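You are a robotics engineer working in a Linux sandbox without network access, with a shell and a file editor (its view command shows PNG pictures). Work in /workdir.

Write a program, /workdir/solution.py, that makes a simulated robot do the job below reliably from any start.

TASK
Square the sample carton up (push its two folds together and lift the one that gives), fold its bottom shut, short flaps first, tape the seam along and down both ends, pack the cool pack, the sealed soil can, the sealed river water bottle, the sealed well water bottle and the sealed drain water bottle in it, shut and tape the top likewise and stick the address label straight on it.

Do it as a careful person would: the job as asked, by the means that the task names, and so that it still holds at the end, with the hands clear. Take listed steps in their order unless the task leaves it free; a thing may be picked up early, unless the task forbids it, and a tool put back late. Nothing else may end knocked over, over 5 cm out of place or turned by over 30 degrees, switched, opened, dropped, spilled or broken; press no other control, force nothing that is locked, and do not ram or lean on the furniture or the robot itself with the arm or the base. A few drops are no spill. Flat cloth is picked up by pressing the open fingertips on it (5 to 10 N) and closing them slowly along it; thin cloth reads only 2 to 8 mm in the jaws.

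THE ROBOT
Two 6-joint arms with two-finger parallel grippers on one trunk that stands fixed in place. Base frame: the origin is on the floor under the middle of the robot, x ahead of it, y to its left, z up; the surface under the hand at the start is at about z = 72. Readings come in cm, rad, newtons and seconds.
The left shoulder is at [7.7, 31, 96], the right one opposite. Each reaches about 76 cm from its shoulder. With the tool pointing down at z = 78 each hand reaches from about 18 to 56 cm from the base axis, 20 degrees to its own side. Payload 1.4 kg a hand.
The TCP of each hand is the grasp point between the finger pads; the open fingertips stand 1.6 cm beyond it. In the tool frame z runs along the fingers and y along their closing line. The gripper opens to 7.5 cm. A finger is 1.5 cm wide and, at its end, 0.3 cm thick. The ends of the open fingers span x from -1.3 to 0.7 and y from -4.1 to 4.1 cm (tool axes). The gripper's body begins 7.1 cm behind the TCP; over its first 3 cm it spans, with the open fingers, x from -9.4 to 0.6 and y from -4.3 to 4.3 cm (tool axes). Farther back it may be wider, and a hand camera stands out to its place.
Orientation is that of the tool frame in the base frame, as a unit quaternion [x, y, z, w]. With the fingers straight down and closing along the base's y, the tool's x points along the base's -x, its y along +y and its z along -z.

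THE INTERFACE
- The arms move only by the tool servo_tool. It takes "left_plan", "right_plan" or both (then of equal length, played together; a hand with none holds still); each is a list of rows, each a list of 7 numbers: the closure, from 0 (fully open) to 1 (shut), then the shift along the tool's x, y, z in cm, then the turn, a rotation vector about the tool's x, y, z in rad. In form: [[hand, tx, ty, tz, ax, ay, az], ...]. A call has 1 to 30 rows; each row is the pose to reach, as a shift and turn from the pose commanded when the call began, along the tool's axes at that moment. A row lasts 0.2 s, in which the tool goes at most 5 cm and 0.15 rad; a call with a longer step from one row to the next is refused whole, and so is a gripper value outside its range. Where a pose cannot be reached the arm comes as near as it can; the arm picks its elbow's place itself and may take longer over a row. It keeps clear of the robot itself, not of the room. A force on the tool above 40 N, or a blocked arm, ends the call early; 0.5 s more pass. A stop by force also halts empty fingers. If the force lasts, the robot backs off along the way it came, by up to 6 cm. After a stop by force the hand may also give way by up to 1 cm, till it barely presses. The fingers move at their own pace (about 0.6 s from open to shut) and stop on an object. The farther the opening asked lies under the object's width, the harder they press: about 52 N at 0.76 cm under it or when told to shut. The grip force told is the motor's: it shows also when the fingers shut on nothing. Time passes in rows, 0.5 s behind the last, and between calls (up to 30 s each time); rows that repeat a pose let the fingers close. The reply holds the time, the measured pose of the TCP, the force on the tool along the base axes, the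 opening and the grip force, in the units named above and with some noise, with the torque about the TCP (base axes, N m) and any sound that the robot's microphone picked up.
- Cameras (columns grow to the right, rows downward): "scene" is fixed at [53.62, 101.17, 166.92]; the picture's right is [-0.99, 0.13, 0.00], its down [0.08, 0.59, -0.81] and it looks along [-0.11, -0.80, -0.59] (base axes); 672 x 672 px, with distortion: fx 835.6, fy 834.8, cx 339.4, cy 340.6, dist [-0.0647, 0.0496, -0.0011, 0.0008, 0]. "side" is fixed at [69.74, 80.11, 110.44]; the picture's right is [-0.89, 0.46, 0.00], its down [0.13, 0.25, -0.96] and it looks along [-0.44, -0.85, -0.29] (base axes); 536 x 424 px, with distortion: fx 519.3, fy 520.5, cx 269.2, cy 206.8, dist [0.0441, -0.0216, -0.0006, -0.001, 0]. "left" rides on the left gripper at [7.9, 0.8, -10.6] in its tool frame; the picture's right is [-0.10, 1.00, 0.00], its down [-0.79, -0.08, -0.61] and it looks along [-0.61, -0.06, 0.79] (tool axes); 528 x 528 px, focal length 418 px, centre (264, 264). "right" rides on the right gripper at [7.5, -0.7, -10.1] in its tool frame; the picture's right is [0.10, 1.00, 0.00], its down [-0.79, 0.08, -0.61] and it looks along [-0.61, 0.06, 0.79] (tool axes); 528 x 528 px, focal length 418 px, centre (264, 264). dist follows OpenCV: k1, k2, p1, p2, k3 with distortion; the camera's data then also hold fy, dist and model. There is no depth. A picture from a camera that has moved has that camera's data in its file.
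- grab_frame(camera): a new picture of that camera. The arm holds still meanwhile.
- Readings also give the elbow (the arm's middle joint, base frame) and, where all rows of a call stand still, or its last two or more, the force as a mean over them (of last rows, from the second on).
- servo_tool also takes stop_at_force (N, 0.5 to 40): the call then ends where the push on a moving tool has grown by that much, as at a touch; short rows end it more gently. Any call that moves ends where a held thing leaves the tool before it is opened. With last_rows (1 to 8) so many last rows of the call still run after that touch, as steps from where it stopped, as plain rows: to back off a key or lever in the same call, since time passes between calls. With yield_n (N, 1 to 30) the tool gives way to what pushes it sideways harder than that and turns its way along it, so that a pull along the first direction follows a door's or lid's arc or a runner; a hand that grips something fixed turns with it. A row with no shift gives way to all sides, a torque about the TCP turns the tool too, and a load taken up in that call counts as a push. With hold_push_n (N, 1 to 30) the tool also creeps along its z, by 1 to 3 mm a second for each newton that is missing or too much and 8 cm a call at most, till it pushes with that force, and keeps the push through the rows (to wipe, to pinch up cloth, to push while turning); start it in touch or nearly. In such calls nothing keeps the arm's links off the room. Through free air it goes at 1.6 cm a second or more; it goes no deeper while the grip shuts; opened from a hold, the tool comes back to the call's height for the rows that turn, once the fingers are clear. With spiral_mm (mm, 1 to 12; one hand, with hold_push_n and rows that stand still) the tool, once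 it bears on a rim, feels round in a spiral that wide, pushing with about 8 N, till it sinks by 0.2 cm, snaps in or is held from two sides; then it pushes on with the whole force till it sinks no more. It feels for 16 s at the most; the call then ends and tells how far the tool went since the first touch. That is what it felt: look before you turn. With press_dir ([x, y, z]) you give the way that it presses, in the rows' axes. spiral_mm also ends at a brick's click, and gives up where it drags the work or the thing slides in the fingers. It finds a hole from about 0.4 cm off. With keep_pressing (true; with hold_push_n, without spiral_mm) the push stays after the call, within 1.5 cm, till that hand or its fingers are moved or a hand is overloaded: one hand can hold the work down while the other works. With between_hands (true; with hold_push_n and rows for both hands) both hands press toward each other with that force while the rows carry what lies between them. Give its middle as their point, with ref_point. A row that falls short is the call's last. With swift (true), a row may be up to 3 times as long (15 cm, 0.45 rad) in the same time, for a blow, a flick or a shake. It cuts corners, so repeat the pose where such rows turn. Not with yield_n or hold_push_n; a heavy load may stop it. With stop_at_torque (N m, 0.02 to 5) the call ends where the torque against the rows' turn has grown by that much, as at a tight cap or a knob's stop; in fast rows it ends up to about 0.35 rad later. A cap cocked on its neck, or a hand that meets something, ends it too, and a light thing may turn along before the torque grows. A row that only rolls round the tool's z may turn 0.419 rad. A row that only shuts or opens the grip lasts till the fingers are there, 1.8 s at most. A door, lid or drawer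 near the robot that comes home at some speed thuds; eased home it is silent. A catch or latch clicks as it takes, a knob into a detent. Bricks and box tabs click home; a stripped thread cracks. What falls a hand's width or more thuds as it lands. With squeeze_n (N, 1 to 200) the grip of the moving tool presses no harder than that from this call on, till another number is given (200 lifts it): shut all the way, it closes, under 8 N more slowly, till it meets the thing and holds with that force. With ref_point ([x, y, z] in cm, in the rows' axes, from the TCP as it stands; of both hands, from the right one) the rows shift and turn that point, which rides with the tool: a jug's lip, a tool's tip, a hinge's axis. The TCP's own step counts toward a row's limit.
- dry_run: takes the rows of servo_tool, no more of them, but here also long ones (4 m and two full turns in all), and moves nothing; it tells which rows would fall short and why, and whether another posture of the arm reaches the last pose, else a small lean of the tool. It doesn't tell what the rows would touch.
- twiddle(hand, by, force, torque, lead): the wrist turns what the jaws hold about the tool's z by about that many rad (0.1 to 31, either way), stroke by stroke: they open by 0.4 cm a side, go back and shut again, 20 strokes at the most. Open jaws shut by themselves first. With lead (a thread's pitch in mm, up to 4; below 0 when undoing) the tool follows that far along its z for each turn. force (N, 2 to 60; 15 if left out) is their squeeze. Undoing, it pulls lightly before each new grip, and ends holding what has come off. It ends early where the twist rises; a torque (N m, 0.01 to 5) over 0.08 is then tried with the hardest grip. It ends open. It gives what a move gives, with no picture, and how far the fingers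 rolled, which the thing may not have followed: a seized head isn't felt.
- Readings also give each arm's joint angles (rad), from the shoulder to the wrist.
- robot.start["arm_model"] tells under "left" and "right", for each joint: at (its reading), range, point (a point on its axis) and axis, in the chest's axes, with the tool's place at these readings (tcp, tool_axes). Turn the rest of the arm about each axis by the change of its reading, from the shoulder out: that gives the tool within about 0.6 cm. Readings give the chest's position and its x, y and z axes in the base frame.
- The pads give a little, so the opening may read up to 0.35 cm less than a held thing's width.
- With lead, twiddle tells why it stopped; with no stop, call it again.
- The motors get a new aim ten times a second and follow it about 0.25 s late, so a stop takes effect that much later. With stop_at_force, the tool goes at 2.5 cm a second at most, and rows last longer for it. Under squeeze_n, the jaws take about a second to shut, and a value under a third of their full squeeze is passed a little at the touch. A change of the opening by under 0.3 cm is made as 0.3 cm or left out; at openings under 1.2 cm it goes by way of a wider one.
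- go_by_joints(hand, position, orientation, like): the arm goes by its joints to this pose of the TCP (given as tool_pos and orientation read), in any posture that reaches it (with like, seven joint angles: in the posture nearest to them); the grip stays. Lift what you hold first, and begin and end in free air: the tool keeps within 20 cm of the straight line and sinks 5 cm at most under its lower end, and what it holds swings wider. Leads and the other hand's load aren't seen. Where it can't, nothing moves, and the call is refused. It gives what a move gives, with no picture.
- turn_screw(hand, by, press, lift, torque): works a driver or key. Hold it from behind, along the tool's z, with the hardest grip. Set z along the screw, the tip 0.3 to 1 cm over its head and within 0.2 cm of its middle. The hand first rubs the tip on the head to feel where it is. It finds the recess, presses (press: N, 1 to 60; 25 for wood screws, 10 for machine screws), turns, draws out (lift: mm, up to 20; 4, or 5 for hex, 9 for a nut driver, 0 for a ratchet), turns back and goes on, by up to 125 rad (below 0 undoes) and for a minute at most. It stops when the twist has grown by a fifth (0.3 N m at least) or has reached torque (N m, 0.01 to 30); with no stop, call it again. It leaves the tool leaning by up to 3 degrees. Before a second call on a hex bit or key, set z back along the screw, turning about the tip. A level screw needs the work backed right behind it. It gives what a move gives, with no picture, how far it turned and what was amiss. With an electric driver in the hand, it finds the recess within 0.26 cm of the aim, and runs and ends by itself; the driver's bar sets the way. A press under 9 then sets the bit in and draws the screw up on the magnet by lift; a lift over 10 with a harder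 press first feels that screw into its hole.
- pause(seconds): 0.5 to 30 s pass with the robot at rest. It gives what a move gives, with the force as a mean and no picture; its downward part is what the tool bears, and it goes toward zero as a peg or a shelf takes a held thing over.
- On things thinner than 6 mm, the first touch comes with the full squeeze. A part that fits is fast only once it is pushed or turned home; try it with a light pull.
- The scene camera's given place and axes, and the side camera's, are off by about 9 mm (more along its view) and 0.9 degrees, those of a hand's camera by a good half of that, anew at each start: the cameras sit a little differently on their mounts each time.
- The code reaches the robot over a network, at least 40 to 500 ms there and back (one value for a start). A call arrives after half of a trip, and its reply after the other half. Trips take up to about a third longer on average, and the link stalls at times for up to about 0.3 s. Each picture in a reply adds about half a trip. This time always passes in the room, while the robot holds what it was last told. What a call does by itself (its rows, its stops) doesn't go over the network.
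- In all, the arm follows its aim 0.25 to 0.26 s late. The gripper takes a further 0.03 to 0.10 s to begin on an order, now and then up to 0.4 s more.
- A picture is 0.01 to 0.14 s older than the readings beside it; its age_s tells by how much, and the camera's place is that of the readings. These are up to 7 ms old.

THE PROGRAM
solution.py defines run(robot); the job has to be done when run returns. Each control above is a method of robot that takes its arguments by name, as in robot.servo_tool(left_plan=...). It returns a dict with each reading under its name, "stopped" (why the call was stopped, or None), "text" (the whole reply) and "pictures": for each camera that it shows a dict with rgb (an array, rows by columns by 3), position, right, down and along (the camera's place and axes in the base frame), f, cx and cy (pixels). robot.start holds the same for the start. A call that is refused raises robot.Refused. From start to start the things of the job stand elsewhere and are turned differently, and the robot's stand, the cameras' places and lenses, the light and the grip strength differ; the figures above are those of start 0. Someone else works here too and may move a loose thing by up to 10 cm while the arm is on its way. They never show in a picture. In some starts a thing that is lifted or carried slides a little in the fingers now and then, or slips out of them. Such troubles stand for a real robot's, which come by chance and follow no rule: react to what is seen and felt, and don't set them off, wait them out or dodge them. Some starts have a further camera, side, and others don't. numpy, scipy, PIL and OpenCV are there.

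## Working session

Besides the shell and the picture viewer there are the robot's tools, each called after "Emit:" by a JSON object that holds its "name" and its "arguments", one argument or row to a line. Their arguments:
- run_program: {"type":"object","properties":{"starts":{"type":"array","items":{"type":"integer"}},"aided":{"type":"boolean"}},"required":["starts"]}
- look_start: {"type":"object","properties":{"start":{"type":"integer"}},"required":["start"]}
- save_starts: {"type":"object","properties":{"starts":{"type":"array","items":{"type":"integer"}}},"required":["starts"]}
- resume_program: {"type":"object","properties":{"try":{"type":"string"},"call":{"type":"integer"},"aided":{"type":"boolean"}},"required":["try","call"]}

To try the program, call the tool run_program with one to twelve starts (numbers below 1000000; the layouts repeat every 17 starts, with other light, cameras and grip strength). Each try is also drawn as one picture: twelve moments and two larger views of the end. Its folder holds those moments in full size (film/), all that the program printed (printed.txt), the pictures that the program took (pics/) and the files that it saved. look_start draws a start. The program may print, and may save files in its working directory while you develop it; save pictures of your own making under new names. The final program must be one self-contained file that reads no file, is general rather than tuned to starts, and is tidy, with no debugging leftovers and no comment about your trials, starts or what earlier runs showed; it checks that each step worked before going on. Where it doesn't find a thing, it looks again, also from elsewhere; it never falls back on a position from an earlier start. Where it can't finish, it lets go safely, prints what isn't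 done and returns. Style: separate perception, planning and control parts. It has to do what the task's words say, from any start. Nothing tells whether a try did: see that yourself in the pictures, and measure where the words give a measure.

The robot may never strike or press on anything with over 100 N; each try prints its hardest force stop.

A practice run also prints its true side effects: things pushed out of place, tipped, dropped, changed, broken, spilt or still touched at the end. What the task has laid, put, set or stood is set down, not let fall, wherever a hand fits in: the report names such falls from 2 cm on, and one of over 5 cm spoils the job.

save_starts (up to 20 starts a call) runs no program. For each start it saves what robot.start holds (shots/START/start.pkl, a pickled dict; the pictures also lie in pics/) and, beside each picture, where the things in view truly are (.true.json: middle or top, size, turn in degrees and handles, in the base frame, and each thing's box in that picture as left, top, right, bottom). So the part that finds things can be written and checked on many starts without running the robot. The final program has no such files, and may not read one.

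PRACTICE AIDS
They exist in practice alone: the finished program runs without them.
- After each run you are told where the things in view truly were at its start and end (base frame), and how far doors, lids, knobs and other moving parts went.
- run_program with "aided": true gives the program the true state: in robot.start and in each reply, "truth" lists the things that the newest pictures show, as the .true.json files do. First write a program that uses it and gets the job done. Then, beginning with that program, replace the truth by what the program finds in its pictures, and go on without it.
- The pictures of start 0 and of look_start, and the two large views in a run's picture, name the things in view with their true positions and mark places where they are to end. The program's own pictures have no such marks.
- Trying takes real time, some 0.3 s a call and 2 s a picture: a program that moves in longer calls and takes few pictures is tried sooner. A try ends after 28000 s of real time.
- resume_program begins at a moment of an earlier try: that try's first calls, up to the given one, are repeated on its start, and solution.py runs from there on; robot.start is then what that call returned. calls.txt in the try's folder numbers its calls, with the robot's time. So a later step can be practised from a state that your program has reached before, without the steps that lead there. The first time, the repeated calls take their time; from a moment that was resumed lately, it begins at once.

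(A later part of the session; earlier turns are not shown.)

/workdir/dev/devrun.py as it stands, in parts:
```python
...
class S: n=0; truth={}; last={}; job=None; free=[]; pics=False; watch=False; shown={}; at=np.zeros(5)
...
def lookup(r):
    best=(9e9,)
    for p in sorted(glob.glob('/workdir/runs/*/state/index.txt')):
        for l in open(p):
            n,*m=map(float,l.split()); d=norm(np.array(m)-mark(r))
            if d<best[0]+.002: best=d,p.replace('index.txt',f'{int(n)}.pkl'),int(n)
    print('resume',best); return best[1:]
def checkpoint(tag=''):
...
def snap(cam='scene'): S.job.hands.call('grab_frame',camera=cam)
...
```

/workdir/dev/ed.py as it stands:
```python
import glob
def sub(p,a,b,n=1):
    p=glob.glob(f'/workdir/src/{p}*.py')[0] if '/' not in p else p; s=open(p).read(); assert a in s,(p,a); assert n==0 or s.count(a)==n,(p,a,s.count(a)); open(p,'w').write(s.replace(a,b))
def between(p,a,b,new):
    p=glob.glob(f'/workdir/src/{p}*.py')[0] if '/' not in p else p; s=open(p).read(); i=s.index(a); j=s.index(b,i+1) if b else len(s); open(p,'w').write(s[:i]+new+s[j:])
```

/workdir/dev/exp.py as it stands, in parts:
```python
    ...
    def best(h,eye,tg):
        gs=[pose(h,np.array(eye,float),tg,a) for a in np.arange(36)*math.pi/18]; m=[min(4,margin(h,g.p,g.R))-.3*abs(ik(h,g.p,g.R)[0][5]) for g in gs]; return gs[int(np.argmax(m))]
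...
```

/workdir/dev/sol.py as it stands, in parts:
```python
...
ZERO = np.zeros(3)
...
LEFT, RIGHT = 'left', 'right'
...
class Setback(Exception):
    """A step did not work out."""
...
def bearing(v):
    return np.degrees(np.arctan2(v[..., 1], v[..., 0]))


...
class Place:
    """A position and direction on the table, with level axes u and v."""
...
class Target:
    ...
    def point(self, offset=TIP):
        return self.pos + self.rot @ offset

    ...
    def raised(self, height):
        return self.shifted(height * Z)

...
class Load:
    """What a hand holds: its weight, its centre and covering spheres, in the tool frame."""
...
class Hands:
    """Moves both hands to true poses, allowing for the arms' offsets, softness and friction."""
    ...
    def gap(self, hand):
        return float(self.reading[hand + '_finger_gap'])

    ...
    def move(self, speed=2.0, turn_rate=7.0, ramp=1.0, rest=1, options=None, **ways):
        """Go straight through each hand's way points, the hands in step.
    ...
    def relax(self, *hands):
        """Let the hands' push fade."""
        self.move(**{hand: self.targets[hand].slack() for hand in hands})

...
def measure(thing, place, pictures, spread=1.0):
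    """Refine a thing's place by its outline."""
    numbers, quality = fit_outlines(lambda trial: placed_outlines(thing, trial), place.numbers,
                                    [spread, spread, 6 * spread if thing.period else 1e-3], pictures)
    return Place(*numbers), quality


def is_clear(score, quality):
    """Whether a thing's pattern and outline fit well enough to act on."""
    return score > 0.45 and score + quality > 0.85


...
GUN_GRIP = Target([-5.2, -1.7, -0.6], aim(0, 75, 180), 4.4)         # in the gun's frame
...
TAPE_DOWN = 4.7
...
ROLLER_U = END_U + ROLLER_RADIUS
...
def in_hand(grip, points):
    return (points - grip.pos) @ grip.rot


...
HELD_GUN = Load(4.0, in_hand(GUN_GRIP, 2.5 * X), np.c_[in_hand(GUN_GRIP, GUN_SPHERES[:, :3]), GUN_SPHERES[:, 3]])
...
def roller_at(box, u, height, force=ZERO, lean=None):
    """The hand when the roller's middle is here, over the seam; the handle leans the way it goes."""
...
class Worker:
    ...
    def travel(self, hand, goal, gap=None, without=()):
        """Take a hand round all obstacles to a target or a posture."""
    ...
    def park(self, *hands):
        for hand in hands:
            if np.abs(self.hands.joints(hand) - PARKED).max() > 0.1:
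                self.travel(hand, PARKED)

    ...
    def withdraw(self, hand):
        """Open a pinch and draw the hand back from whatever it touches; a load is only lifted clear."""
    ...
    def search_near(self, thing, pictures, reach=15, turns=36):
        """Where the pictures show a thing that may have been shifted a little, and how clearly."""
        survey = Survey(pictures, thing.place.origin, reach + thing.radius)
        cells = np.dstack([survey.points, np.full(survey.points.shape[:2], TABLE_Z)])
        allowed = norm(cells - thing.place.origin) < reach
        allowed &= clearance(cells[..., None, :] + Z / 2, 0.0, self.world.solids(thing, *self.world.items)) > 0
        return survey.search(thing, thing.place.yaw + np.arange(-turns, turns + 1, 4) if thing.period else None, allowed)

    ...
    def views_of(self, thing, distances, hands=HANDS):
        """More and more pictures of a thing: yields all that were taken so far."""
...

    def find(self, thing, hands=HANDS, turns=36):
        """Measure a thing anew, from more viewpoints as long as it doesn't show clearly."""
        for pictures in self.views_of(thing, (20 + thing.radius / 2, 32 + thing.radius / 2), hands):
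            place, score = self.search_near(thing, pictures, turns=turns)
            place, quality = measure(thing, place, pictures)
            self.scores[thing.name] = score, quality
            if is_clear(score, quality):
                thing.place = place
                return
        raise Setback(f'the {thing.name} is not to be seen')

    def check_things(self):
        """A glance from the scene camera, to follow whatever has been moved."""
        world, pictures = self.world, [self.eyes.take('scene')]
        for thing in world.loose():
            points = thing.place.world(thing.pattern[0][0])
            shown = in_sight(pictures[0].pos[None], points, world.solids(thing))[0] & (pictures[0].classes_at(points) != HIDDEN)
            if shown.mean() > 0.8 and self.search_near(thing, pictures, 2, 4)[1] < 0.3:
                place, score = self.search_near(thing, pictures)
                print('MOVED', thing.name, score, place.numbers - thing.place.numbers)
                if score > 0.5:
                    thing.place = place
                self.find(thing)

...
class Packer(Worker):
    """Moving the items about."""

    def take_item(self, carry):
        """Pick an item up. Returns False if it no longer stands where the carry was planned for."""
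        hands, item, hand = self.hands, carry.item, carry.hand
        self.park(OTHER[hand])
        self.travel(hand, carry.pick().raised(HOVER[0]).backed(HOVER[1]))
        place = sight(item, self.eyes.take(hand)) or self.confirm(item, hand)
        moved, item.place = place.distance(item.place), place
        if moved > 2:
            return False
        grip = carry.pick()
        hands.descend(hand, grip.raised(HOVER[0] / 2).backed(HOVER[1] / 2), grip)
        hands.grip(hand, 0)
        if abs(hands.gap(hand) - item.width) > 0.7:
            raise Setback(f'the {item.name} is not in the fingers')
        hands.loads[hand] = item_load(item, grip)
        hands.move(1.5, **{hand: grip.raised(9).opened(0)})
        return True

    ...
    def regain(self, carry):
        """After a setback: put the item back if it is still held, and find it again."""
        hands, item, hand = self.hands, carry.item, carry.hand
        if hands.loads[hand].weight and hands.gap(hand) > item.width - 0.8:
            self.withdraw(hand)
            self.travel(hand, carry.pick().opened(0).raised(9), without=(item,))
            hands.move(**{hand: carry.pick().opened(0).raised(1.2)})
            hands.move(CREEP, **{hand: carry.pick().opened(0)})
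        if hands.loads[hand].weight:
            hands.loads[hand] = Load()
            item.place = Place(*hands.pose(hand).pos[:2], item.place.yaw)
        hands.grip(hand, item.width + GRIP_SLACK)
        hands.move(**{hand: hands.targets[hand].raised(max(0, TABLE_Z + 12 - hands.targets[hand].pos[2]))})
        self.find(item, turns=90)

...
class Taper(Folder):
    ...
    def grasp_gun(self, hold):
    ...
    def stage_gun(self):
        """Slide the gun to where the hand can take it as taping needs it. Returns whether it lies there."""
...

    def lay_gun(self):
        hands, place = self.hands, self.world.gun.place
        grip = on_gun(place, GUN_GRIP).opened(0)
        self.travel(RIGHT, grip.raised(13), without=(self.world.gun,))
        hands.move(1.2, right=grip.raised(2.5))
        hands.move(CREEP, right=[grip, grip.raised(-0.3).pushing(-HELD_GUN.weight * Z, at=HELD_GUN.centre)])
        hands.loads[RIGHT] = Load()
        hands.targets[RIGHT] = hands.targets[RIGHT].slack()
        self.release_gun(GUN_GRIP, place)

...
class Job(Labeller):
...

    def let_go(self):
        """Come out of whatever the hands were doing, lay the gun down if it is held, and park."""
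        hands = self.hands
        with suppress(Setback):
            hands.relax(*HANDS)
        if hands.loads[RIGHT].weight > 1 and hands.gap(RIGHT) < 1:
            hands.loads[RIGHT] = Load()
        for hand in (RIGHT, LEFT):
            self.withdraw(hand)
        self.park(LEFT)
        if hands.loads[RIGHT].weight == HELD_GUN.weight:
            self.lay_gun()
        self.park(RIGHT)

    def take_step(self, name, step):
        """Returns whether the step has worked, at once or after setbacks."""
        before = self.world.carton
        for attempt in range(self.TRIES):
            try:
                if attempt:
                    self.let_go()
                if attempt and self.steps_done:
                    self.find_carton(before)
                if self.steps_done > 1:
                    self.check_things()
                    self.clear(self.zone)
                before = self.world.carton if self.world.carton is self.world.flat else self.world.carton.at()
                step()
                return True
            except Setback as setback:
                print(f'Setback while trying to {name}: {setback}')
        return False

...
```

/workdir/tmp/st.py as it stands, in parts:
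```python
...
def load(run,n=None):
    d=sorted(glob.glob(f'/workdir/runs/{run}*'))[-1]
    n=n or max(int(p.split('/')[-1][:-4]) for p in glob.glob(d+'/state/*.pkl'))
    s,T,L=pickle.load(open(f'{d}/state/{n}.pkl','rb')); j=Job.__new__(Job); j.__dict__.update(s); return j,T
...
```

```bash
cd /workdir/dev; python3 - <<'EOF'
from ed import *
between('j_',"    def find(self, thing, hands=HANDS, turns=36):","    def check_things",'''    def find(self, thing, hands=HANDS):
        """Measure a thing anew; from more viewpoints, and further round, as long as it doesn't show clearly."""
        for pictures in self.views_of(thing, (20 + thing.radius / 2, 32 + thing.radius / 2), hands):
            for reach, turns in ((15, 36), (24, 180)):
                place, score = self.search_near(thing, pictures, reach, turns)
                place, quality = measure(thing, place, pictures)
                self.scores[thing.name] = score, quality
                if is_clear(score, quality):
                    thing.place = place
                    return
        raise Setback(f'the {thing.name} is not to be seen')

''')
sub('k_',"self.find(item, turns=90)","self.find(item)")
sub('k_','''    """Moving the items about."""
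''','''    """Moving the items about."""

    carry = None                         # the one that was begun last
''')
sub('k_','''        hands, item, hand = self.hands, carry.item, carry.hand
        self.park(OTHER[hand])
''','''        hands, item, hand, self.carry = self.hands, carry.item, carry.hand, carry
        self.park(OTHER[hand])
''')
between('z_',"    def let_go(self):","    def take_step",'''    def let_go(self):
        """Come out of whatever the hands were doing, put down what they hold, and park."""
        hands, world, carton = self.hands, self.world, self.world.carton
        with suppress(Setback):
            hands.relax(*HANDS)
        if self.holds_gun() and hands.gap(RIGHT) < 1:
            self.lose_gun()
        if carton is not world.flat:
            world.carton = carton.at(angles=[0] * 4)                # flaps may spring up
        try:
            for hand in (RIGHT, LEFT):
                self.withdraw(hand)
            if self.holds_gun():
                self.park(LEFT)
                self.lay_gun()
            elif any(load.weight for load in hands.loads.values()):
                self.regain(self.carry)
            self.park(*HANDS)
        finally:
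            world.carton = carton

''')
sub('n_','''    def lay_gun(self):''','''    def holds_gun(self):
        return self.hands.loads[RIGHT].weight == HELD_GUN.weight

    def lose_gun(self):
        """The gun has slipped out: expect it under the place where it was."""
        pose = self.hands.pose(RIGHT)
        self.world.gun.place = Place(*pose.point(in_hand(GUN_GRIP, ZERO))[:2], bearing((pose.rot @ GUN_GRIP.rot.T)[:, 0]))
        self.hands.loads[RIGHT] = Load()

    def lay_gun(self):''')
EOF
grep -n "turns=" ../src/*.py | cut -c1-140; ./build; cat > once.py <<'EOF'
w.gun.place=Place(25,-56,30)
EOF
```

```text
../src/j_worker.py:162:    def search_near(self, thing, pictures, reach=15, turns=36):
```

Emit:
{"name": "resume_program", "arguments": {
  "try": "117_start2",
  "call": 385,
  "aided": true
}}

```text
start 2: the program ran to its end; ended at 853 s after 50 calls; force stops 1, the hardest at 50 N; side effects: none; picture: runs/118_start2/film.png
truly, at the start (base frame, cm): sample carton middle [33.2, -16.5, 72.2], turned -104.0 degrees; cool pack middle [47.6, 2.4, 73.2], turned 16.0 degrees; sample carton inside top [28.9, -15.4, 80.3], turned -104.0 degrees; sealed soil can middle [67.9, 14.2, 73.6], turned -102.0 degrees; sealed river water bottle middle [54.5, -6.1, 75.8], turned -73.0 degrees; sealed well water bottle middle [54.8, 12.8, 75.8], turned 154.0 degrees; sealed drain water bottle middle [60.1, -13.7, 75.8], turned -106.0 degrees; address label middle [67.8, -4.5, 79.5], turned -141.0 degrees; sample carton left wall middle [34.1, -13.1, 72.8], turned to 2.0 degrees (shut 90.0, open 0.0); sample carton left top flap middle [42.6, -15.2, 72.8], turned to 0.0 degrees (shut 90.0, open 0.0); sample carton front top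 flap middle [42.1, -18.7, 72.2], turned to 0.0 degrees (shut 90.0, open 0.0); sample carton left bottom flap middle [25.6, -10.9, 72.8], turned to 0.0 degrees (shut 90.0, open 0.0); sample carton front bottom flap middle [24.4, -14.2, 72.2], turned to 0.0 degrees (shut 90.0, open 0.0); sample carton back wall middle [29.3, -32.0, 73.1], turned to 178.0 degrees (shut 90.0, open 0.0); sample carton back top flap middle [38.1, -34.2, 73.1], turned to 0.0 degrees (shut 90.0, open 0.0); sample carton back bottom flap middle [20.4, -29.7, 73.1], turned to 0.0 degrees (shut 90.0, open 0.0)
truly, at the end (base frame, cm): sample carton middle [39.5, -13.7, 85.1], turned -54.0 degrees; cool pack middle [60.1, -31.8, 73.2], turned 41.0 degrees; sample carton inside top [46.1, -8.9, 89.6], turned -54.0 degrees; sealed soil can middle [67.9, 14.2, 73.6], turned -102.0 degrees; sealed river water bottle middle [64.0, 1.9, 75.8], turned -101.0 degrees; sealed well water bottle middle [54.8, 12.8, 75.8], turned 154.0 degrees; sealed drain water bottle middle [62.5, -13.4, 75.8], turned -111.0 degrees; address label middle [67.8, -4.5, 79.5], turned -141.0 degrees; carton leaflet middle [31.7, -74.9, 85.3], turned -135.0 degrees; red tape gun middle [9.8, -58.0, 74.9], turned -7.0 degrees; sample carton front bottom flap middle [42.1, -11.8, 92.7], turned to 52.7 degrees (shut 90.0, open 0.0); sample carton right bottom flap middle [50.9, -15.3, 89.9], turned to 88.8 degrees (shut 90.0, open 0.0)
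truly, parts that move: sample carton left wall turns from 90 (shut) to 0 (open) degrees: 2 at the start, 2 to 88 on the way, 87.6 at the end; sample carton left top flap turns from 90 (shut) to 0 (open) degrees: 0 at the start, -1.1 to 0 on the way, -1 at the end; sample carton front top flap turns from 90 (shut) to 0 (open) degrees: 0 at the start, -0.4 to 0.8 on the way, -0.4 at the end; sample carton left bottom flap turns from 90 (shut) to 0 (open) degrees: 0 at the start, 0 to 90 on the way, 88.8 at the end; sample carton front bottom flap turns from 90 (shut) to 0 (open) degrees: 0 at the start, 0 to 90.3 on the way, 52.7 at the end; sample carton back wall turns from 90 (shut) to 0 (open) degrees: 178 at the start, 92 to 178 on the way, 92.4 at the end; sample carton back top flap turns from 90 (shut) to 0 (open) degrees: 0 at the start, 0 to 1.4 on the way, 1.4 at the end; sample carton back bottom flap turns from 90 (shut) to 0 (open) degrees: 0 at the start, 0 to 90.3 on the way, 52.7 at the end
```

```bash
cd /workdir; rm dev/once.py; dev/summ 118; cut -c1-200 runs/118_start2/log.txt | head -90; cat runs/118_start2/printed.txt
```

```text
--- 118_start2: 7@402 end@408 
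MOVED address label 0.24444444477558136 [13.   7.4 16. ]
Setback while trying to turn the box over: the address label is not to be seen
Setback while trying to turn the box over: right hand out of reach, approached as far as the arm can
Setback while trying to turn the box over: the carton is not to be seen as expected
Setback while trying to turn the box over: the carton is not to be seen as expected
== checkpoint 402 7 turn the box over FAILED cpu=6 t=841
Not done: turn the box over; pack the samples; fold the short top flaps; fold the long top flaps; tape the top; take the label; stick the label on; pu
resume (np.float64(23.512897928583794), '/workdir/runs/109_start7/state/358.pkl', 358)
MOVED address label 0.24444444477558136 [13.   7.4 16. ]
#361 look_at:2303 L 54,40,98 e-1.2,0.0,1.5 a5 g7.5 
   T [39.5, -13.7, 85.1] yaw -54 tilt 90 | Bb=53 Fb=53 Lb=89 Lw=88 Rb=89 Rw=88
#363 look_at:2303 L 50,50,95 e-1.3,0.6,1.6 a5 g7.5 
   find address label [ 58.5  42.3 278.7] err [-9.3 46.8 59.7] [0.14, 0.11]
Setback while trying to turn the box over: the address label is not to be seen
#366 let_go:3228 L 50,50,95 e-1.3,0.6,1.6 a5 g7.5 | R 54,-0,94 e-18.0,-11.1,-7.8 a33 g0.0 
#367 withdraw:2268 R 54,-0,94 e-17.9,-11.1,-7.8 a33 g1.6 
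#368 withdraw:2268 L 50,50,95 e-1.4,0.6,1.6 a5 g7.5 
#369 park:2253 L 37,51,111 e-0.0,-0.2,2.7 a5 g7.5 
#370 park:2253 R 37,-51,111 e-0.2,-11.9,-29.1 a43 g1.5 
#372 look_at:2303 R 30,-15,113 e-3.9,-30.4,-26.8 a34 g7.5 STOP right hand out of reach, approached as far as the arm can right hand out of reach, approached as far as the arm can: row 9 (row 9: joint 
   box  [ 51.1  -2.1 -56.3  87.8  -2.3 -21.3   6.7   9.3] err [ 11.6  11.6  -2.3   0.2  -2.3 -21.3   6.7   9.3] [0.2 0.  0.3 0.  0.  0.  0.  0. ]
Setback while trying to turn the box over: right hand out of reach, approached as far as the arm can
#374 let_go:3228 L 37,51,111 e-0.0,-0.3,2.7 a5 g7.5 | R 26,-46,86 e-0.1,0.2,0.0 a1 g7.5 
#375 withdraw:2268 R 26,-46,86 e-0.1,0.3,0.0 a1 g7.5 
#376 withdraw:2268 L 37,51,111 e-0.0,-0.3,2.8 a5 g7.5 
#377 park:2253 L 37,51,111 e-0.0,-0.3,2.8 a5 g7.5 
#378 park:2253 R 37,-51,111 e-0.2,0.2,0.0 a1 g7.5 
#380 look_at:2303 R 41,-20,111 e-0.4,0.2,-0.3 a1 g7.5 
   T [39.5, -13.7, 85.1] yaw -54 tilt 90 | Bw=92
#382 look_at:2303 L 40,7,115 e-1.7,-0.7,-0.1 a5 g7.5 
#384 look_at:2303 R 27,-15,110 e-0.7,0.1,0.2 a0 g7.5 
#386 look_at:2303 L 28,0,117 e-1.9,-0.2,-0.4 a6 g7.5 
   box  [ 51.1  -2.1 -56.3  87.8  -2.3 -21.3   6.7   9.3] err [ 11.6  11.6  -2.3   0.2  -2.3 -21.3   6.7   9.3] (np.float64(0.17518939393939395), 5)
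Setback while trying to turn the box over: the carton is not to be seen as expected
#389 let_go:3228 L 28,0,117 e-1.9,-0.2,-0.4 a6 g7.5 | R 27,-15,110 e-0.7,0.1,0.2 a0 g7.5 
#390 withdraw:2268 R 27,-15,110 e-0.7,0.1,0.2 a0 g7.5 
#391 withdraw:2268 L 28,0,117 e-1.9,-0.2,-0.4 a6 g7.5 
#392 park:2253 L 37,51,111 e-0.2,-0.3,2.3 a5 g7.5 
#393 park:2253 R 37,-51,111 e-0.3,0.1,-0.4 a1 g7.5 
#395 look_at:2303 R 38,-23,115 e-0.4,0.1,-0.2 a1 g7.5 
#397 look_at:2303 L 42,14,113 e-1.4,-0.3,-0.1 a6 g7.5 
#399 look_at:2303 R 29,-13,113 e-0.7,0.0,0.0 a1 g7.5 
#401 look_at:2303 L 26,11,116 e-1.6,-0.1,0.8 a5 g7.5 
   box  [ 51.1  -2.1 -56.3  87.8  -2.3 -21.3   6.7   9.3] err [ 11.6  11.6  -2.3   0.2  -2.3 -21.3   6.7   9.3] (np.float64(0.3125), 5)
Setback while trying to turn the box over: the carton is not to be seen as expected
   off leafl[41.9 57.3 45.2] addre[-9.3 46.8 59.7] tape [15.2  2.  37. ] cool [-29.6  67.8 -68. ] soil [-24.6  32.6   0. ] river[-4.  20.1  0. ] well [-6.8 20.9  0. ] drain[-7.7 67.8  0. ]
== checkpoint 402 7 turn the box over FAILED cpu=6 t=841
#404 let_go:3228 L 26,11,116 e-1.6,-0.1,0.8 a5 g7.5 | R 29,-13,113 e-0.7,0.0,-0.0 a1 g7.5 
#405 withdraw:2268 R 29,-13,113 e-0.7,0.0,-0.0 a1 g7.5 
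#406 withdraw:2268 L 26,11,116 e-1.6,-0.1,0.8 a5 g7.5 
#407 park:2253 L 37,51,111 e-0.2,-0.0,2.4 a5 g7.5 
#408 park:2253 R 37,-51,111 e-0.5,0.0,-0.4 a1 g7.5 
Not done: turn the box over; pack the samples; fold the short top flaps; fold the long top flaps; tape the top; take the label; stick the label on; put the tape gun back
== checkpoint 408 end t=853
```

View /workdir/runs/118_start2/film.png

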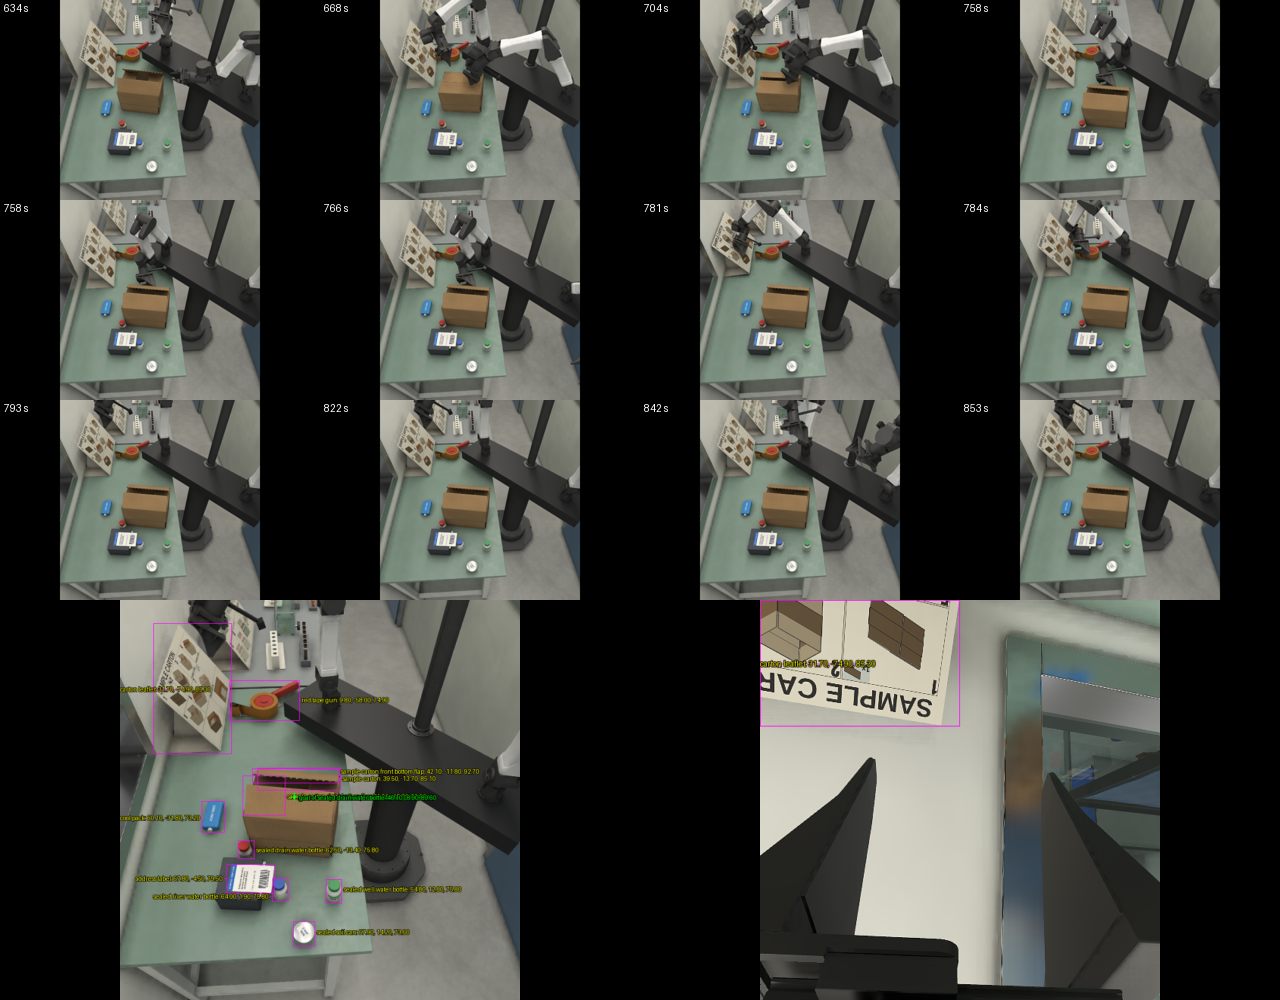

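```bash
cd /workdir/dev; python3 - <<'EOF'
from ed import *
sub('./devrun.py',"    print('resume',best); return best[1:]","    print('resume',best); assert best[0]<6,best; return best[1:]")
EOF
cat > once.py <<'EOF'
S.watch=False
_s=Hands.send
def send(s,rows,opt):
    try: _s(s,rows,opt)
    finally:
        if s.loads[RIGHT].weight>3 and 'tape gun' in S.last:
            g=S.last['tape gun']; p=s.pose(RIGHT); R=p.rot@GUN_GRIP.rot.T
            print('    gun',np.round((np.array(g['centre'])-p.point(in_hand(GUN_GRIP,ZERO)))@R,2).tolist(),'t',s.reading['t'],'F',s.reading['right_grasp_force'],'gap',s.gap(RIGHT),'up',np.round(R[2],2).tolist())
Hands.send=send
box=w.carton
for i in range(6):
    try:
        Hands.CALL_ROWS=30
        j.stage_gun()
        grip=j.grasp_gun(GUN_GRIP); hands.loads[RIGHT]=HELD_GUN; snap(RIGHT)
        Hands.CALL_ROWS=4
        hands.move(1.0, right=[grip.raised(height) for height in (0.5, 13)])
        j.travel(RIGHT, roller_at(box, ROLLER_U + 6, -TAPE_DOWN), without=(w.gun,))
        Hands.CALL_ROWS=30
        j.lay_gun(); print('LAID')
    except Setback as e:
        print('EXP',e); Hands.CALL_ROWS=30; snap(); j.let_go()
raise Done
EOF
```

```text
(no output)
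```

Emit:
{"name": "resume_program", "arguments": {
  "try": "109_start2",
  "call": 305,
  "aided": true
}}

```text
start 2: the program ran to its end; ended at 936 s after 174 calls; force stops 2, the hardest at 40 N; side effects: none; picture: runs/119_start2/film.png
truly, at the start (base frame, cm): sample carton middle [33.2, -16.5, 72.2], turned -104.0 degrees; cool pack middle [47.6, 2.4, 73.2], turned 16.0 degrees; sample carton inside top [28.9, -15.4, 80.3], turned -104.0 degrees; sealed soil can middle [67.9, 14.2, 73.6], turned -102.0 degrees; sealed river water bottle middle [54.5, -6.1, 75.8], turned -73.0 degrees; sealed well water bottle middle [54.8, 12.8, 75.8], turned 154.0 degrees; sealed drain water bottle middle [60.1, -13.7, 75.8], turned -106.0 degrees; address label middle [67.8, -4.5, 79.5], turned -141.0 degrees; sample carton left wall middle [34.1, -13.1, 72.8], turned to 2.0 degrees (shut 90.0, open 0.0); sample carton left top flap middle [42.6, -15.2, 72.8], turned to 0.0 degrees (shut 90.0, open 0.0); sample carton front top flap middle [42.1, -18.7, 72.2], turned to 0.0 degrees (shut 90.0, open 0.0); sample carton left bottom flap middle [25.6, -10.9, 72.8], turned to 0.0 degrees (shut 90.0, open 0.0); sample carton front bottom flap middle [24.4, -14.2, 72.2], turned to 0.0 degrees (shut 90.0, open 0.0); sample carton back wall middle [29.3, -32.0, 73.1], turned to 178.0 degrees (shut 90.0, open 0.0); sample carton back top flap middle [38.1, -34.2, 73.1], turned to 0.0 degrees (shut 90.0, open 0.0); sample carton back bottom flap middle [20.4, -29.7, 73.1], turned to 0.0 degrees (shut 90.0, open 0.0)
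truly, at the end (base frame, cm): sample carton middle [34.1, -23.1, 85.1], turned -56.0 degrees; cool pack middle [60.1, -31.8, 73.2], turned 41.0 degrees; sample carton inside top [40.9, -18.6, 89.6], turned -56.0 degrees; sealed soil can middle [67.9, 14.2, 73.6], turned -102.0 degrees; sealed river water bottle middle [64.0, 1.9, 75.8], turned -101.0 degrees; sealed well water bottle middle [54.8, 12.8, 75.8], turned 154.0 degrees; sealed drain water bottle middle [62.5, -13.4, 75.8], turned -111.0 degrees; address label middle [67.8, -4.5, 79.5], turned -141.0 degrees; sample carton front bottom flap middle [36.1, -21.7, 93.4], turned to 37.4 degrees (shut 90.0, open 0.0); carton leaflet middle [39.0, -65.3, 85.3], turned -131.0 degrees; sample carton right bottom flap middle [45.4, -25.0, 90.0], turned to 88.0 degrees (shut 90.0, open 0.0); sample carton right wall middle [47.5, -28.5, 85.1], turned to 88.0 degrees (shut 90.0, open 0.0); sample carton back bottom flap middle [46.3, -15.5, 93.8], turned to 28.3 degrees (shut 90.0, open 0.0); red tape gun middle [15.1, -55.3, 74.9], turned -3.0 degrees; sample carton right top flap middle [47.5, -28.4, 76.4], turned to 0.9 degrees (shut 90.0, open 0.0); sample carton left bottom flap middle [36.7, -12.5, 89.9], turned to 88.3 degrees (shut 90.0, open 0.0)
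truly, parts that move: sample carton left wall turns from 90 (shut) to 0 (open) degrees: 2 at the start, 2 to 88 on the way, 88 at the end; sample carton left top flap turns from 90 (shut) to 0 (open) degrees: 0 at the start, -1.1 to 0 on the way, -1.1 at the end; sample carton front top flap turns from 90 (shut) to 0 (open) degrees: 0 at the start, 0 to 0.8 on the way, 0.8 at the end; sample carton left bottom flap turns from 90 (shut) to 0 (open) degrees: 0 at the start, 0 to 88.3 on the way, 88.3 at the end; sample carton front bottom flap turns from 90 (shut) to 0 (open) degrees: 0 at the start, 0 to 37.4 on the way, 37.4 at the end; sample carton back wall turns from 90 (shut) to 0 (open) degrees: 178 at the start, 92 to 178 on the way, 92 at the end; sample carton back top flap turns from 90 (shut) to 0 (open) degrees: 0 at the start, 0 to 0 on the way, 0 at the end; sample carton back bottom flap turns from 90 (shut) to 0 (open) degrees: 0 at the start, 0 to 28.3 on the way, 28.3 at the end
```

```bash
cd /workdir; grep -v "^#.*\(look_at\|descend\|park\|withdraw\)" runs/119_start2/log.txt | sed 's/| roller.*[0-9] STOP/STOP/; s/| roller.*//' | awk '/^#/{printf "%s", substr($0,1,150); nl=1; if ($0 ~ /STOP|heard/) {print ""; nl=0}; next} {print $0; nl=0}' | cut -c1-210 | head -75
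```

```text
resume (np.float64(0.02692582403567376), '/workdir/runs/109_start2/state/305.pkl', 305)
   find tape gun [ 11.  -56.4 357. ] err [-0.1 -0.  -0. ] [0.65, 0.45]
#310 grasp_gun:2883 R 14,-60,85 e0.3,0.9,-1.9 a2 g4.4 #311 grasp_gun:2883 R 6,-58,79 e0.5,1.1,-2.0 a2 g4.4 #312 grasp_gun:2883 R 6,-58,79 e-0.2,-0.0,-0.7 a1 g4.4 #318 grasp_gun:2887 R 7,-57,73 e-0.1,-0.2,-0.2 a
#321 todo R 7,-57,80 e0.1,0.1,-0.6 a1 g2.2     gun [-0.29, -0.44, 0.2] t 667.1 F 53.6 gap 2.18 up [0.0, -0.01, 1.0]
#322 todo R 7,-57,84 e0.2,0.2,-0.6 a1 g2.2     gun [-0.33, -0.38, 0.27] t 668.5 F 54.2 gap 2.18 up [0.0, -0.01, 1.0]
#323 todo R 7,-57,86 e0.1,0.3,-0.5 a1 g2.2     gun [-0.26, -0.42, 0.33] t 669.7 F 54.4 gap 2.18 up [0.0, -0.01, 1.0]
#324 todo R 13,-60,88 e0.2,0.2,-1.7 a1 g2.2     gun [-0.45, -0.17, 0.31] t 671.1 F 54.0 gap 2.18 up [0.02, -0.28, 0.96]
#325 todo R 20,-61,90 e0.1,0.4,-1.8 a1 g2.2     gun [-0.44, -0.05, 0.39] t 672.6 F 54.3 gap 2.18 up [-0.1, -0.53, 0.84]
#326 todo R 27,-59,93 e0.1,0.5,-1.9 a2 g2.2     gun [-0.43, 0.15, 0.48] t 674.0 F 53.9 gap 2.18 up [-0.3, -0.68, 0.67]
#327 todo R 34,-57,96 e-0.7,-0.0,-2.1 a5 g2.2     gun [-0.32, 0.21, 0.6] t 675.4 F 53.5 gap 2.18 up [-0.53, -0.7, 0.47]
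#328 todo R 35,-56,97 e0.1,0.3,-1.6 a2 g2.2     gun [-0.26, 0.16, 0.59] t 676.8 F 53.6 gap 2.18 up [-0.63, -0.67, 0.39]
#329 todo R 41,-51,99 e0.1,0.2,-1.5 a2 g2.2     gun [-0.26, 0.14, 0.65] t 678.2 F 54.1 gap 2.18 up [-0.83, -0.5, 0.25]
#330 todo R 47,-45,101 e0.1,0.3,-1.2 a2 g2.2     gun [-0.24, 0.06, 0.68] t 679.6 F 53.8 gap 2.18 up [-0.95, -0.28, 0.12]
#331 todo R 52,-38,103 e0.1,0.1,-1.0 a2 g2.2     gun [-0.37, 0.06, 0.63] t 681.0 F 53.8 gap 2.18 up [-1.0, 0.01, 0.02]
#332 todo R 53,-34,105 e0.1,0.1,-0.9 a2 g2.2     gun [-0.34, 0.02, 0.52] t 682.4 F 54.0 gap 2.18 up [-0.99, 0.16, -0.02]
#333 todo R 53,-34,105 e0.3,-0.0,0.1 a1 g2.2     gun [-0.35, 0.06, 0.55] t 683.4 F 54.3 gap 2.18 up [-0.98, 0.19, -0.02]
#334 lay_gun:2947 R 11,-61,90 e0.2,0.7,-2.0 a1 g2.2     gun [-0.44, -0.33, 0.37] t 690.1 F 53.9 gap 2.18 up [0.04, -0.29, 0.96]
#335 lay_gun:2947 R 7,-57,86 e0.3,0.7,-2.2 a1 g2.2     gun [-0.3, -0.47, 0.33] t 691.9 F 54.2 gap 2.18 up [0.02, 0.02, 1.0]
#336 lay_gun:2947 R 7,-57,86 e0.1,0.2,-0.7 a0 g2.2     gun [-0.34, -0.44, 0.32] t 692.9 F 54.0 gap 2.18 up [0.0, -0.0, 1.0]
#337 lay_gun:2948 R 7,-57,75 e0.1,0.0,-0.8 a1 g2.2     gun [-0.08, -0.31, 0.21] t 695.5 F 53.9 gap 2.18 up [-0.0, -0.01, 1.0]
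#338 lay_gun:2949 R 7,-57,72 e0.3,-0.0,-0.0 a1 g2.2 F0,0,-4     gun [-0.08, -0.16, 0.28] t 699.1 F 53.7 gap 2.18 up [0.01, -0.0, 1.0]
#339 release_gun:2894 R 7,-57,72 e0.4,0.2,0.1 a1 g4.4 #340 release_gun:2895 R 7,-57,80 e0.2,0.0,-0.8 a0 g4.4 LAID
   find tape gun [ 12.  -55.8 357.9] err [0.4 0.4 0.9] [0.65, 0.69]
#344 grasp_gun:2883 R 7,-57,79 e0.4,1.3,-2.1 a2 g4.4 #345 grasp_gun:2883 R 7,-57,79 e0.1,-0.0,-0.6 a0 g4.4 #351 grasp_gun:2887 R 7,-57,73 e-0.0,-0.3,-0.3 a1 g2.2 #353 todo R 7,-57,76 e-0.0,-0.3,-0.8 a1 g2.2    
#354 todo R 7,-57,80 e0.1,0.1,-0.6 a1 g2.2     gun [-0.19, -0.45, 0.28] t 721.8 F 54.2 gap 2.18 up [0.0, -0.01, 1.0]
#355 todo R 7,-57,84 e0.1,0.0,-0.4 a1 g2.2     gun [-0.23, -0.39, 0.28] t 723.2 F 53.4 gap 2.18 up [0.0, -0.02, 1.0]
#356 todo R 7,-57,86 e0.2,0.3,-0.5 a1 g2.2     gun [-0.37, -0.42, 0.35] t 724.4 F 54.4 gap 2.18 up [0.0, -0.02, 1.0]
#357 todo R 12,-61,88 e0.2,0.8,-2.1 a1 g2.2     gun [-0.39, -0.27, 0.32] t 725.9 F 54.4 gap 2.18 up [-0.03, -0.24, 0.97]
#358 todo R 19,-64,91 e0.3,0.7,-2.0 a1 g2.2     gun [-0.42, -0.16, 0.3] t 727.3 F 54.2 gap 2.18 up [-0.14, -0.46, 0.88]
#359 todo R 26,-64,95 e0.1,0.5,-2.0 a2 g2.2     gun [-0.37, -0.01, 0.43] t 728.7 F 53.6 gap 2.18 up [-0.3, -0.61, 0.74]
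#360 todo R 34,-63,100 e-0.1,0.4,-1.9 a2 g2.2     gun [-0.44, 0.15, 0.49] t 730.1 F 54.5 gap 2.18 up [-0.49, -0.68, 0.54]
#361 todo R 40,-60,104 e0.0,0.2,-1.9 a2 g2.2     gun [-0.38, 0.07, 0.54] t 731.5 F 54.0 gap 2.18 up [-0.63, -0.68, 0.38]
#362 todo R 44,-55,104 e-0.0,0.1,-1.4 a2 g2.2     gun [-0.37, 0.09, 0.66] t 732.9 F 53.7 gap 2.18 up [-0.78, -0.57, 0.27]
#363 todo R 48,-49,104 e0.0,0.1,-1.1 a2 g2.2     gun [-0.3, -0.0, 0.66] t 734.3 F 54.2 gap 2.18 up [-0.91, -0.39, 0.15]
#364 todo R 51,-42,104 e0.0,0.2,-0.9 a2 g2.2     gun [-0.35, 0.08, 0.63] t 735.7 F 54.2 gap 2.18 up [-0.98, -0.17, 0.06]
#365 todo R 53,-35,105 e0.1,0.1,-0.7 a2 g2.2     gun [-0.38, -0.0, 0.6] t 737.1 F 54.2 gap 2.18 up [-1.0, 0.09, -0.01]
#366 todo R 53,-34,105 e0.1,0.2,-0.6 a2 g2.2     gun [-0.38, 0.01, 0.63] t 738.3 F 53.8 gap 2.18 up [-0.99, 0.16, -0.03]
#367 todo R 53,-34,105 e0.1,-0.1,-0.3 a1 g2.2     gun [-0.31, 0.04, 0.56] t 739.3 F 54.0 gap 2.18 up [-0.98, 0.18, -0.01]
#368 lay_gun:2947 R 24,-61,93 e0.0,0.6,-1.7 a1 g2.2     gun [-0.47, 0.04, 0.48] t 746.0 F 53.9 gap 2.18 up [-0.22, -0.63, 0.75]
#369 lay_gun:2947 R 7,-57,86 e0.4,0.8,-2.0 a1 g2.2     gun [-0.36, -0.45, 0.31] t 749.0 F 53.9 gap 2.18 up [0.02, 0.01, 1.0]
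#370 lay_gun:2947 R 7,-57,86 e0.1,0.4,-0.9 a0 g2.2     gun [-0.37, -0.39, 0.36] t 750.0 F 54.2 gap 2.18 up [0.0, 0.01, 1.0]
#371 lay_gun:2948 R 7,-57,75 e0.1,0.2,-1.1 a1 g2.2     gun [-0.06, -0.37, 0.17] t 752.7 F 54.4 gap 2.18 up [-0.0, -0.0, 1.0]
#372 lay_gun:2949 R 7,-57,72 e0.3,0.1,-0.0 a1 g2.2 F0,0,-4     gun [-0.02, -0.2, 0.36] t 756.3 F 54.2 gap 2.18 up [0.02, -0.0, 1.0]
#373 release_gun:2894 R 7,-57,72 e0.4,0.9,0.0 a2 g4.3 #374 release_gun:2895 R 7,-57,80 e0.2,0.3,-1.0 a1 g4.4 LAID
   find tape gun [ 12.8 -55.4 358.1] err [0.7 0.6 1.1] [0.53, 0.64]
#378 grasp_gun:2883 R 8,-57,79 e0.5,1.4,-1.9 a2 g4.4 #379 grasp_gun:2883 R 8,-57,79 e0.0,0.1,-0.5 a0 g4.4 #385 grasp_gun:2887 R 8,-57,73 e0.4,-0.0,-0.3 a1 g2.2 #387 todo R 8,-57,76 e0.4,-0.2,-0.6 a1 g2.2     gu
#388 todo R 8,-57,80 e0.5,0.0,-0.7 a1 g2.2     gun [-0.37, -0.36, 0.21] t 775.9 F 54.3 gap 2.18 up [0.01, -0.01, 1.0]
#389 todo R 8,-57,84 e0.3,0.1,-0.6 a1 g2.2     gun [-0.39, -0.42, 0.27] t 777.3 F 53.8 gap 2.18 up [0.01, -0.0, 1.0]
#390 todo R 8,-57,86 e0.3,0.1,-0.5 a1 g2.2     gun [-0.46, -0.42, 0.28] t 778.5 F 54.6 gap 2.18 up [0.01, -0.0, 1.0]
#391 todo R 13,-61,89 e-0.0,0.6,-2.1 a1 g2.2     gun [-0.58, -0.16, 0.37] t 780.4 F 54.6 gap 2.18 up [-0.02, -0.27, 0.96]
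#392 todo R 20,-62,92 e0.0,0.6,-2.1 a2 g2.2     gun [-0.69, 0.03, 0.37] t 781.8 F 54.2 gap 2.18 up [-0.16, -0.5, 0.85]
#393 todo R 28,-62,97 e-0.2,0.4,-1.9 a2 g2.2     gun [-0.71, 0.07, 0.42] t 783.2 F 53.4 gap 2.18 up [-0.36, -0.65, 0.67]
#394 todo R 34,-60,101 e-0.2,0.2,-1.7 a2 g2.2     gun [-0.65, 0.17, 0.48] t 784.6 F 53.9 gap 2.18 up [-0.54, -0.68, 0.5]
#395 todo R 40,-55,101 e0.1,0.1,-1.0 a2 g2.2     gun [-0.62, 0.11, 0.65] t 786.0 F 53.9 gap 2.18 up [-0.74, -0.59, 0.33]
#396 todo R 46,-49,102 e0.1,0.2,-1.1 a2 g2.2     gun [-0.53, 0.08, 0.68] t 787.4 F 53.5 gap 2.18 up [-0.89, -0.41, 0.2]
#397 todo R 50,-42,103 e0.1,0.3,-0.9 a2 g2.2     gun [-0.63, 0.04, 0.6] t 788.9 F 54.0 gap 2.18 up [-0.99, -0.15, 0.07]
#398 todo R 53,-34,105 e0.1,-0.0,-0.7 a2 g2.2     gun [-0.69, -0.01, 0.56] t 790.3 F 54.2 gap 2.18 up [-0.99, 0.16, -0.03]
#399 todo R 53,-34,105 e0.1,-0.0,-0.7 a2 g2.2     gun [-0.64, -0.0, 0.55] t 791.3 F 53.9 gap 2.18 up [-0.99, 0.16, -0.03]
#400 todo R 53,-34,105 e0.2,-0.1,-0.1 a1 g2.2     gun [-0.58, -0.02, 0.53] t 792.3 F 53.6 gap 2.18 up [-0.98, 0.19, -0.02]
#401 lay_gun:2947 R 16,-62,90 e0.1,0.7,-2.0 a1 g2.2     gun [-0.1, -0.18, 0.27] t 799.0 F 53.6 gap 2.18 up [-0.06, -0.38, 0.92]
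#402 lay_gun:2947 R 8,-57,86 e0.1,0.8,-2.0 a1 g2.2     gun [0.03, -0.44, 0.27] t 801.2 F 53.8 gap 2.18 up [0.02, 0.02, 1.0]
#403 lay_gun:2947 R 8,-57,86 e0.2,0.3,-0.7 a1 g2.2     gun [-0.02, -0.5, 0.24] t 802.2 F 54.1 gap 2.18 up [0.0, -0.0, 1.0]
#404 lay_gun:2948 R 8,-57,75 e0.4,-0.1,-0.9 a0 g2.2     gun [0.21, -0.4, 0.15] t 804.8 F 54.0 gap 2.18 up [-0.0, -0.0, 1.0]
#405 lay_gun:2949 R 8,-57,72 e0.7,-0.1,-0.0 a1 g2.2 F0,0,-4     gun [0.39, -0.24, 0.31] t 808.4 F 54.0 gap 2.18 up [0.02, -0.0, 1.0]
#406 release_gun:2894 R 8,-57,72 e0.8,0.9,0.0 a3 g4.3 #407 release_gun:2895 R 8,-57,80 e0.4,-0.1,-0.6 a1 g4.4 LAID
   find tape gun [ 13.8 -55.8 358.5] err [0.4 0.2 1.5] [0.62, 0.65]
#411 grasp_gun:2883 R 9,-57,79 e0.4,1.1,-1.9 a2 g4.4 #412 grasp_gun:2883 R 9,-57,79 e-0.1,-0.0,-0.4 a1 g4.4 #418 grasp_gun:2887 R 9,-57,73 e-0.1,-0.2,-0.3 a1 g2.2 #420 todo R 9,-57,76 e-0.1,-0.2,-0.7 a1 g2.2   
#421 todo R 9,-57,80 e-0.1,-0.0,-0.7 a1 g2.2     gun [-0.27, -0.39, 0.35] t 830.7 F 54.2 gap 2.18 up [-0.0, -0.01, 1.0]
#422 todo R 9,-57,84 e-0.2,0.2,-0.6 a1 g2.2     gun [-0.41, -0.4, 0.32] t 832.1 F 53.8 gap 2.18 up [-0.0, -0.01, 1.0]
#423 todo R 9,-57,86 e-0.2,0.2,-0.5 a1 g2.2     gun [-0.39, -0.41, 0.44] t 833.3 F 54.3 gap 2.18 up [-0.0, -0.01, 1.0]
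#424 todo R 14,-58,88 e0.1,0.4,-1.8 a1 g2.2     gun [-0.46, -0.21, 0.42] t 834.8 F 53.8 gap 2.18 up [0.01, -0.23, 0.97]
#425 todo R 18,-59,90 e0.3,0.7,-1.9 a1 g2.2     gun [-0.55, -0.03, 0.49] t 836.2 F 54.1 gap 2.18 up [-0.07, -0.44, 0.9]
#426 todo R 23,-59,93 e0.0,0.5,-1.9 a2 g2.2     gun [-0.54, 0.14, 0.51] t 837.6 F 54.3 gap 2.18 up [-0.25, -0.59, 0.77]
#427 todo R 27,-58,95 e-0.1,0.4,-1.7 a1 g2.2     gun [-0.53, 0.23, 0.6] t 839.0 F 53.6 gap 2.18 up [-0.42, -0.63, 0.65]
#428 todo R 34,-56,97 e0.0,0.2,-1.6 a2 g2.2     gun [-0.36, 0.17, 0.21] t 840.5 F 53.6 gap 2.18 up [-0.63, -0.61, 0.48]
```

```bash
cd /workdir; grep -n "EXP\|LAID\|STOP\|heard" runs/119_start2/log.txt | cut -c1-250; sed -n '/^#428/,/^#440/p' runs/119_start2/log.txt | cut -c1-170
```

```text
52:LAID
103:LAID
152:LAID
201:LAID
210:#452 grasp_gun:2887 R 10,-57,73 e-0.4,0.5,2.1 a3 g3.8 STOP stopped in row 1 (right hand): the force on the tool passed its limit at 40 N (the reading
211:EXP stopped in row 1 (right hand): the force on the tool passed its limit at 40 N (the readings are from after the stop); the commanded pose is now the measured one
225:#471 grasp_gun:2887 R 10,-57,73 e-0.2,0.2,2.0 a2 g2.2 STOP stopped in row 1 (right hand): the force on the tool passed its limit at 40 N (the reading
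226:EXP stopped in row 1 (right hand): the force on the tool passed its limit at 40 N (the readings are from after the stop); the commanded pose is now the measured one
#428 todo R 34,-56,97 e0.0,0.2,-1.6 a2 g2.2 | roller 12.2,-16.7,-4.2 
    gun [-0.36, 0.17, 0.21] t 840.5 F 53.6 gap 2.18 up [-0.63, -0.61, 0.48]
#429 todo R 40,-52,98 e0.0,0.1,-1.4 a2 g2.2 | roller 13.3,-14.7,-6.6 
    gun [-0.25, 0.07, 0.29] t 841.9 F 54.7 gap 2.18 up [-0.82, -0.48, 0.32]
#430 todo R 47,-46,101 e0.0,0.1,-1.1 a2 g2.2 | roller 15.9,-10.7,-7.6 
    gun [-0.28, 0.02, 0.27] t 843.3 F 53.6 gap 2.18 up [-0.95, -0.26, 0.17]
#431 todo R 51,-38,103 e0.1,0.0,-0.9 a2 g2.2 | roller 18.2,-3.8,-6.8 
    gun [-0.3, -0.02, 0.24] t 844.7 F 54.4 gap 2.18 up [-1.0, 0.01, 0.03]
#432 todo R 53,-34,105 e-0.0,0.2,-0.8 a2 g2.2 | roller 18.6,0.5,-5.6 
    gun [-0.33, 0.02, 0.27] t 846.1 F 54.0 gap 2.18 up [-0.99, 0.16, -0.02]
#433 todo R 53,-34,105 e0.3,-0.0,0.0 a2 g2.2 | roller 19.5,0.6,-4.7 
    gun [-0.44, -0.02, 0.13] t 847.1 F 53.9 gap 2.18 up [-0.98, 0.19, -0.02]
#434 lay_gun:2947 R 16,-61,89 e0.1,0.6,-2.0 a1 g2.2 | roller 25.4,-24.9,0.7 
    gun [-0.45, -0.21, 0.03] t 853.8 F 54.0 gap 2.18 up [0.03, -0.38, 0.92]
#435 lay_gun:2947 R 9,-57,86 e0.3,0.7,-2.0 a2 g2.2 | roller 27.8,-34.2,-4.2 
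    gun [-0.34, -0.43, 0.03] t 855.8 F 54.0 gap 2.18 up [0.02, 0.02, 1.0]
#436 lay_gun:2947 R 9,-57,86 e0.2,0.4,-0.5 a1 g2.2 | roller 27.9,-34.2,-3.0 
    gun [-0.26, -0.46, 0.05] t 856.8 F 53.8 gap 2.18 up [-0.0, -0.01, 1.0]
#437 lay_gun:2948 R 9,-57,75 e0.2,-0.0,-0.8 a1 g2.2 | roller 28.0,-34.3,-13.8 
    gun [-0.05, -0.34, -0.06] t 859.4 F 53.7 gap 2.18 up [0.0, -0.01, 1.0]
#438 lay_gun:2949 R 9,-57,72 e1.0,0.0,-0.1 a3 g2.2 F0,0,-4 | roller 28.4,-33.7,-14.8 
    gun [0.05, -0.26, 0.12] t 863.0 F 53.7 gap 2.18 up [0.05, -0.01, 1.0]
#439 release_gun:2894 R 9,-57,72 e0.9,-0.8,0.0 a3 g4.4 
#440 release_gun:2895 R 9,-57,80 e0.3,0.1,-0.7 a1 g4.4 
```

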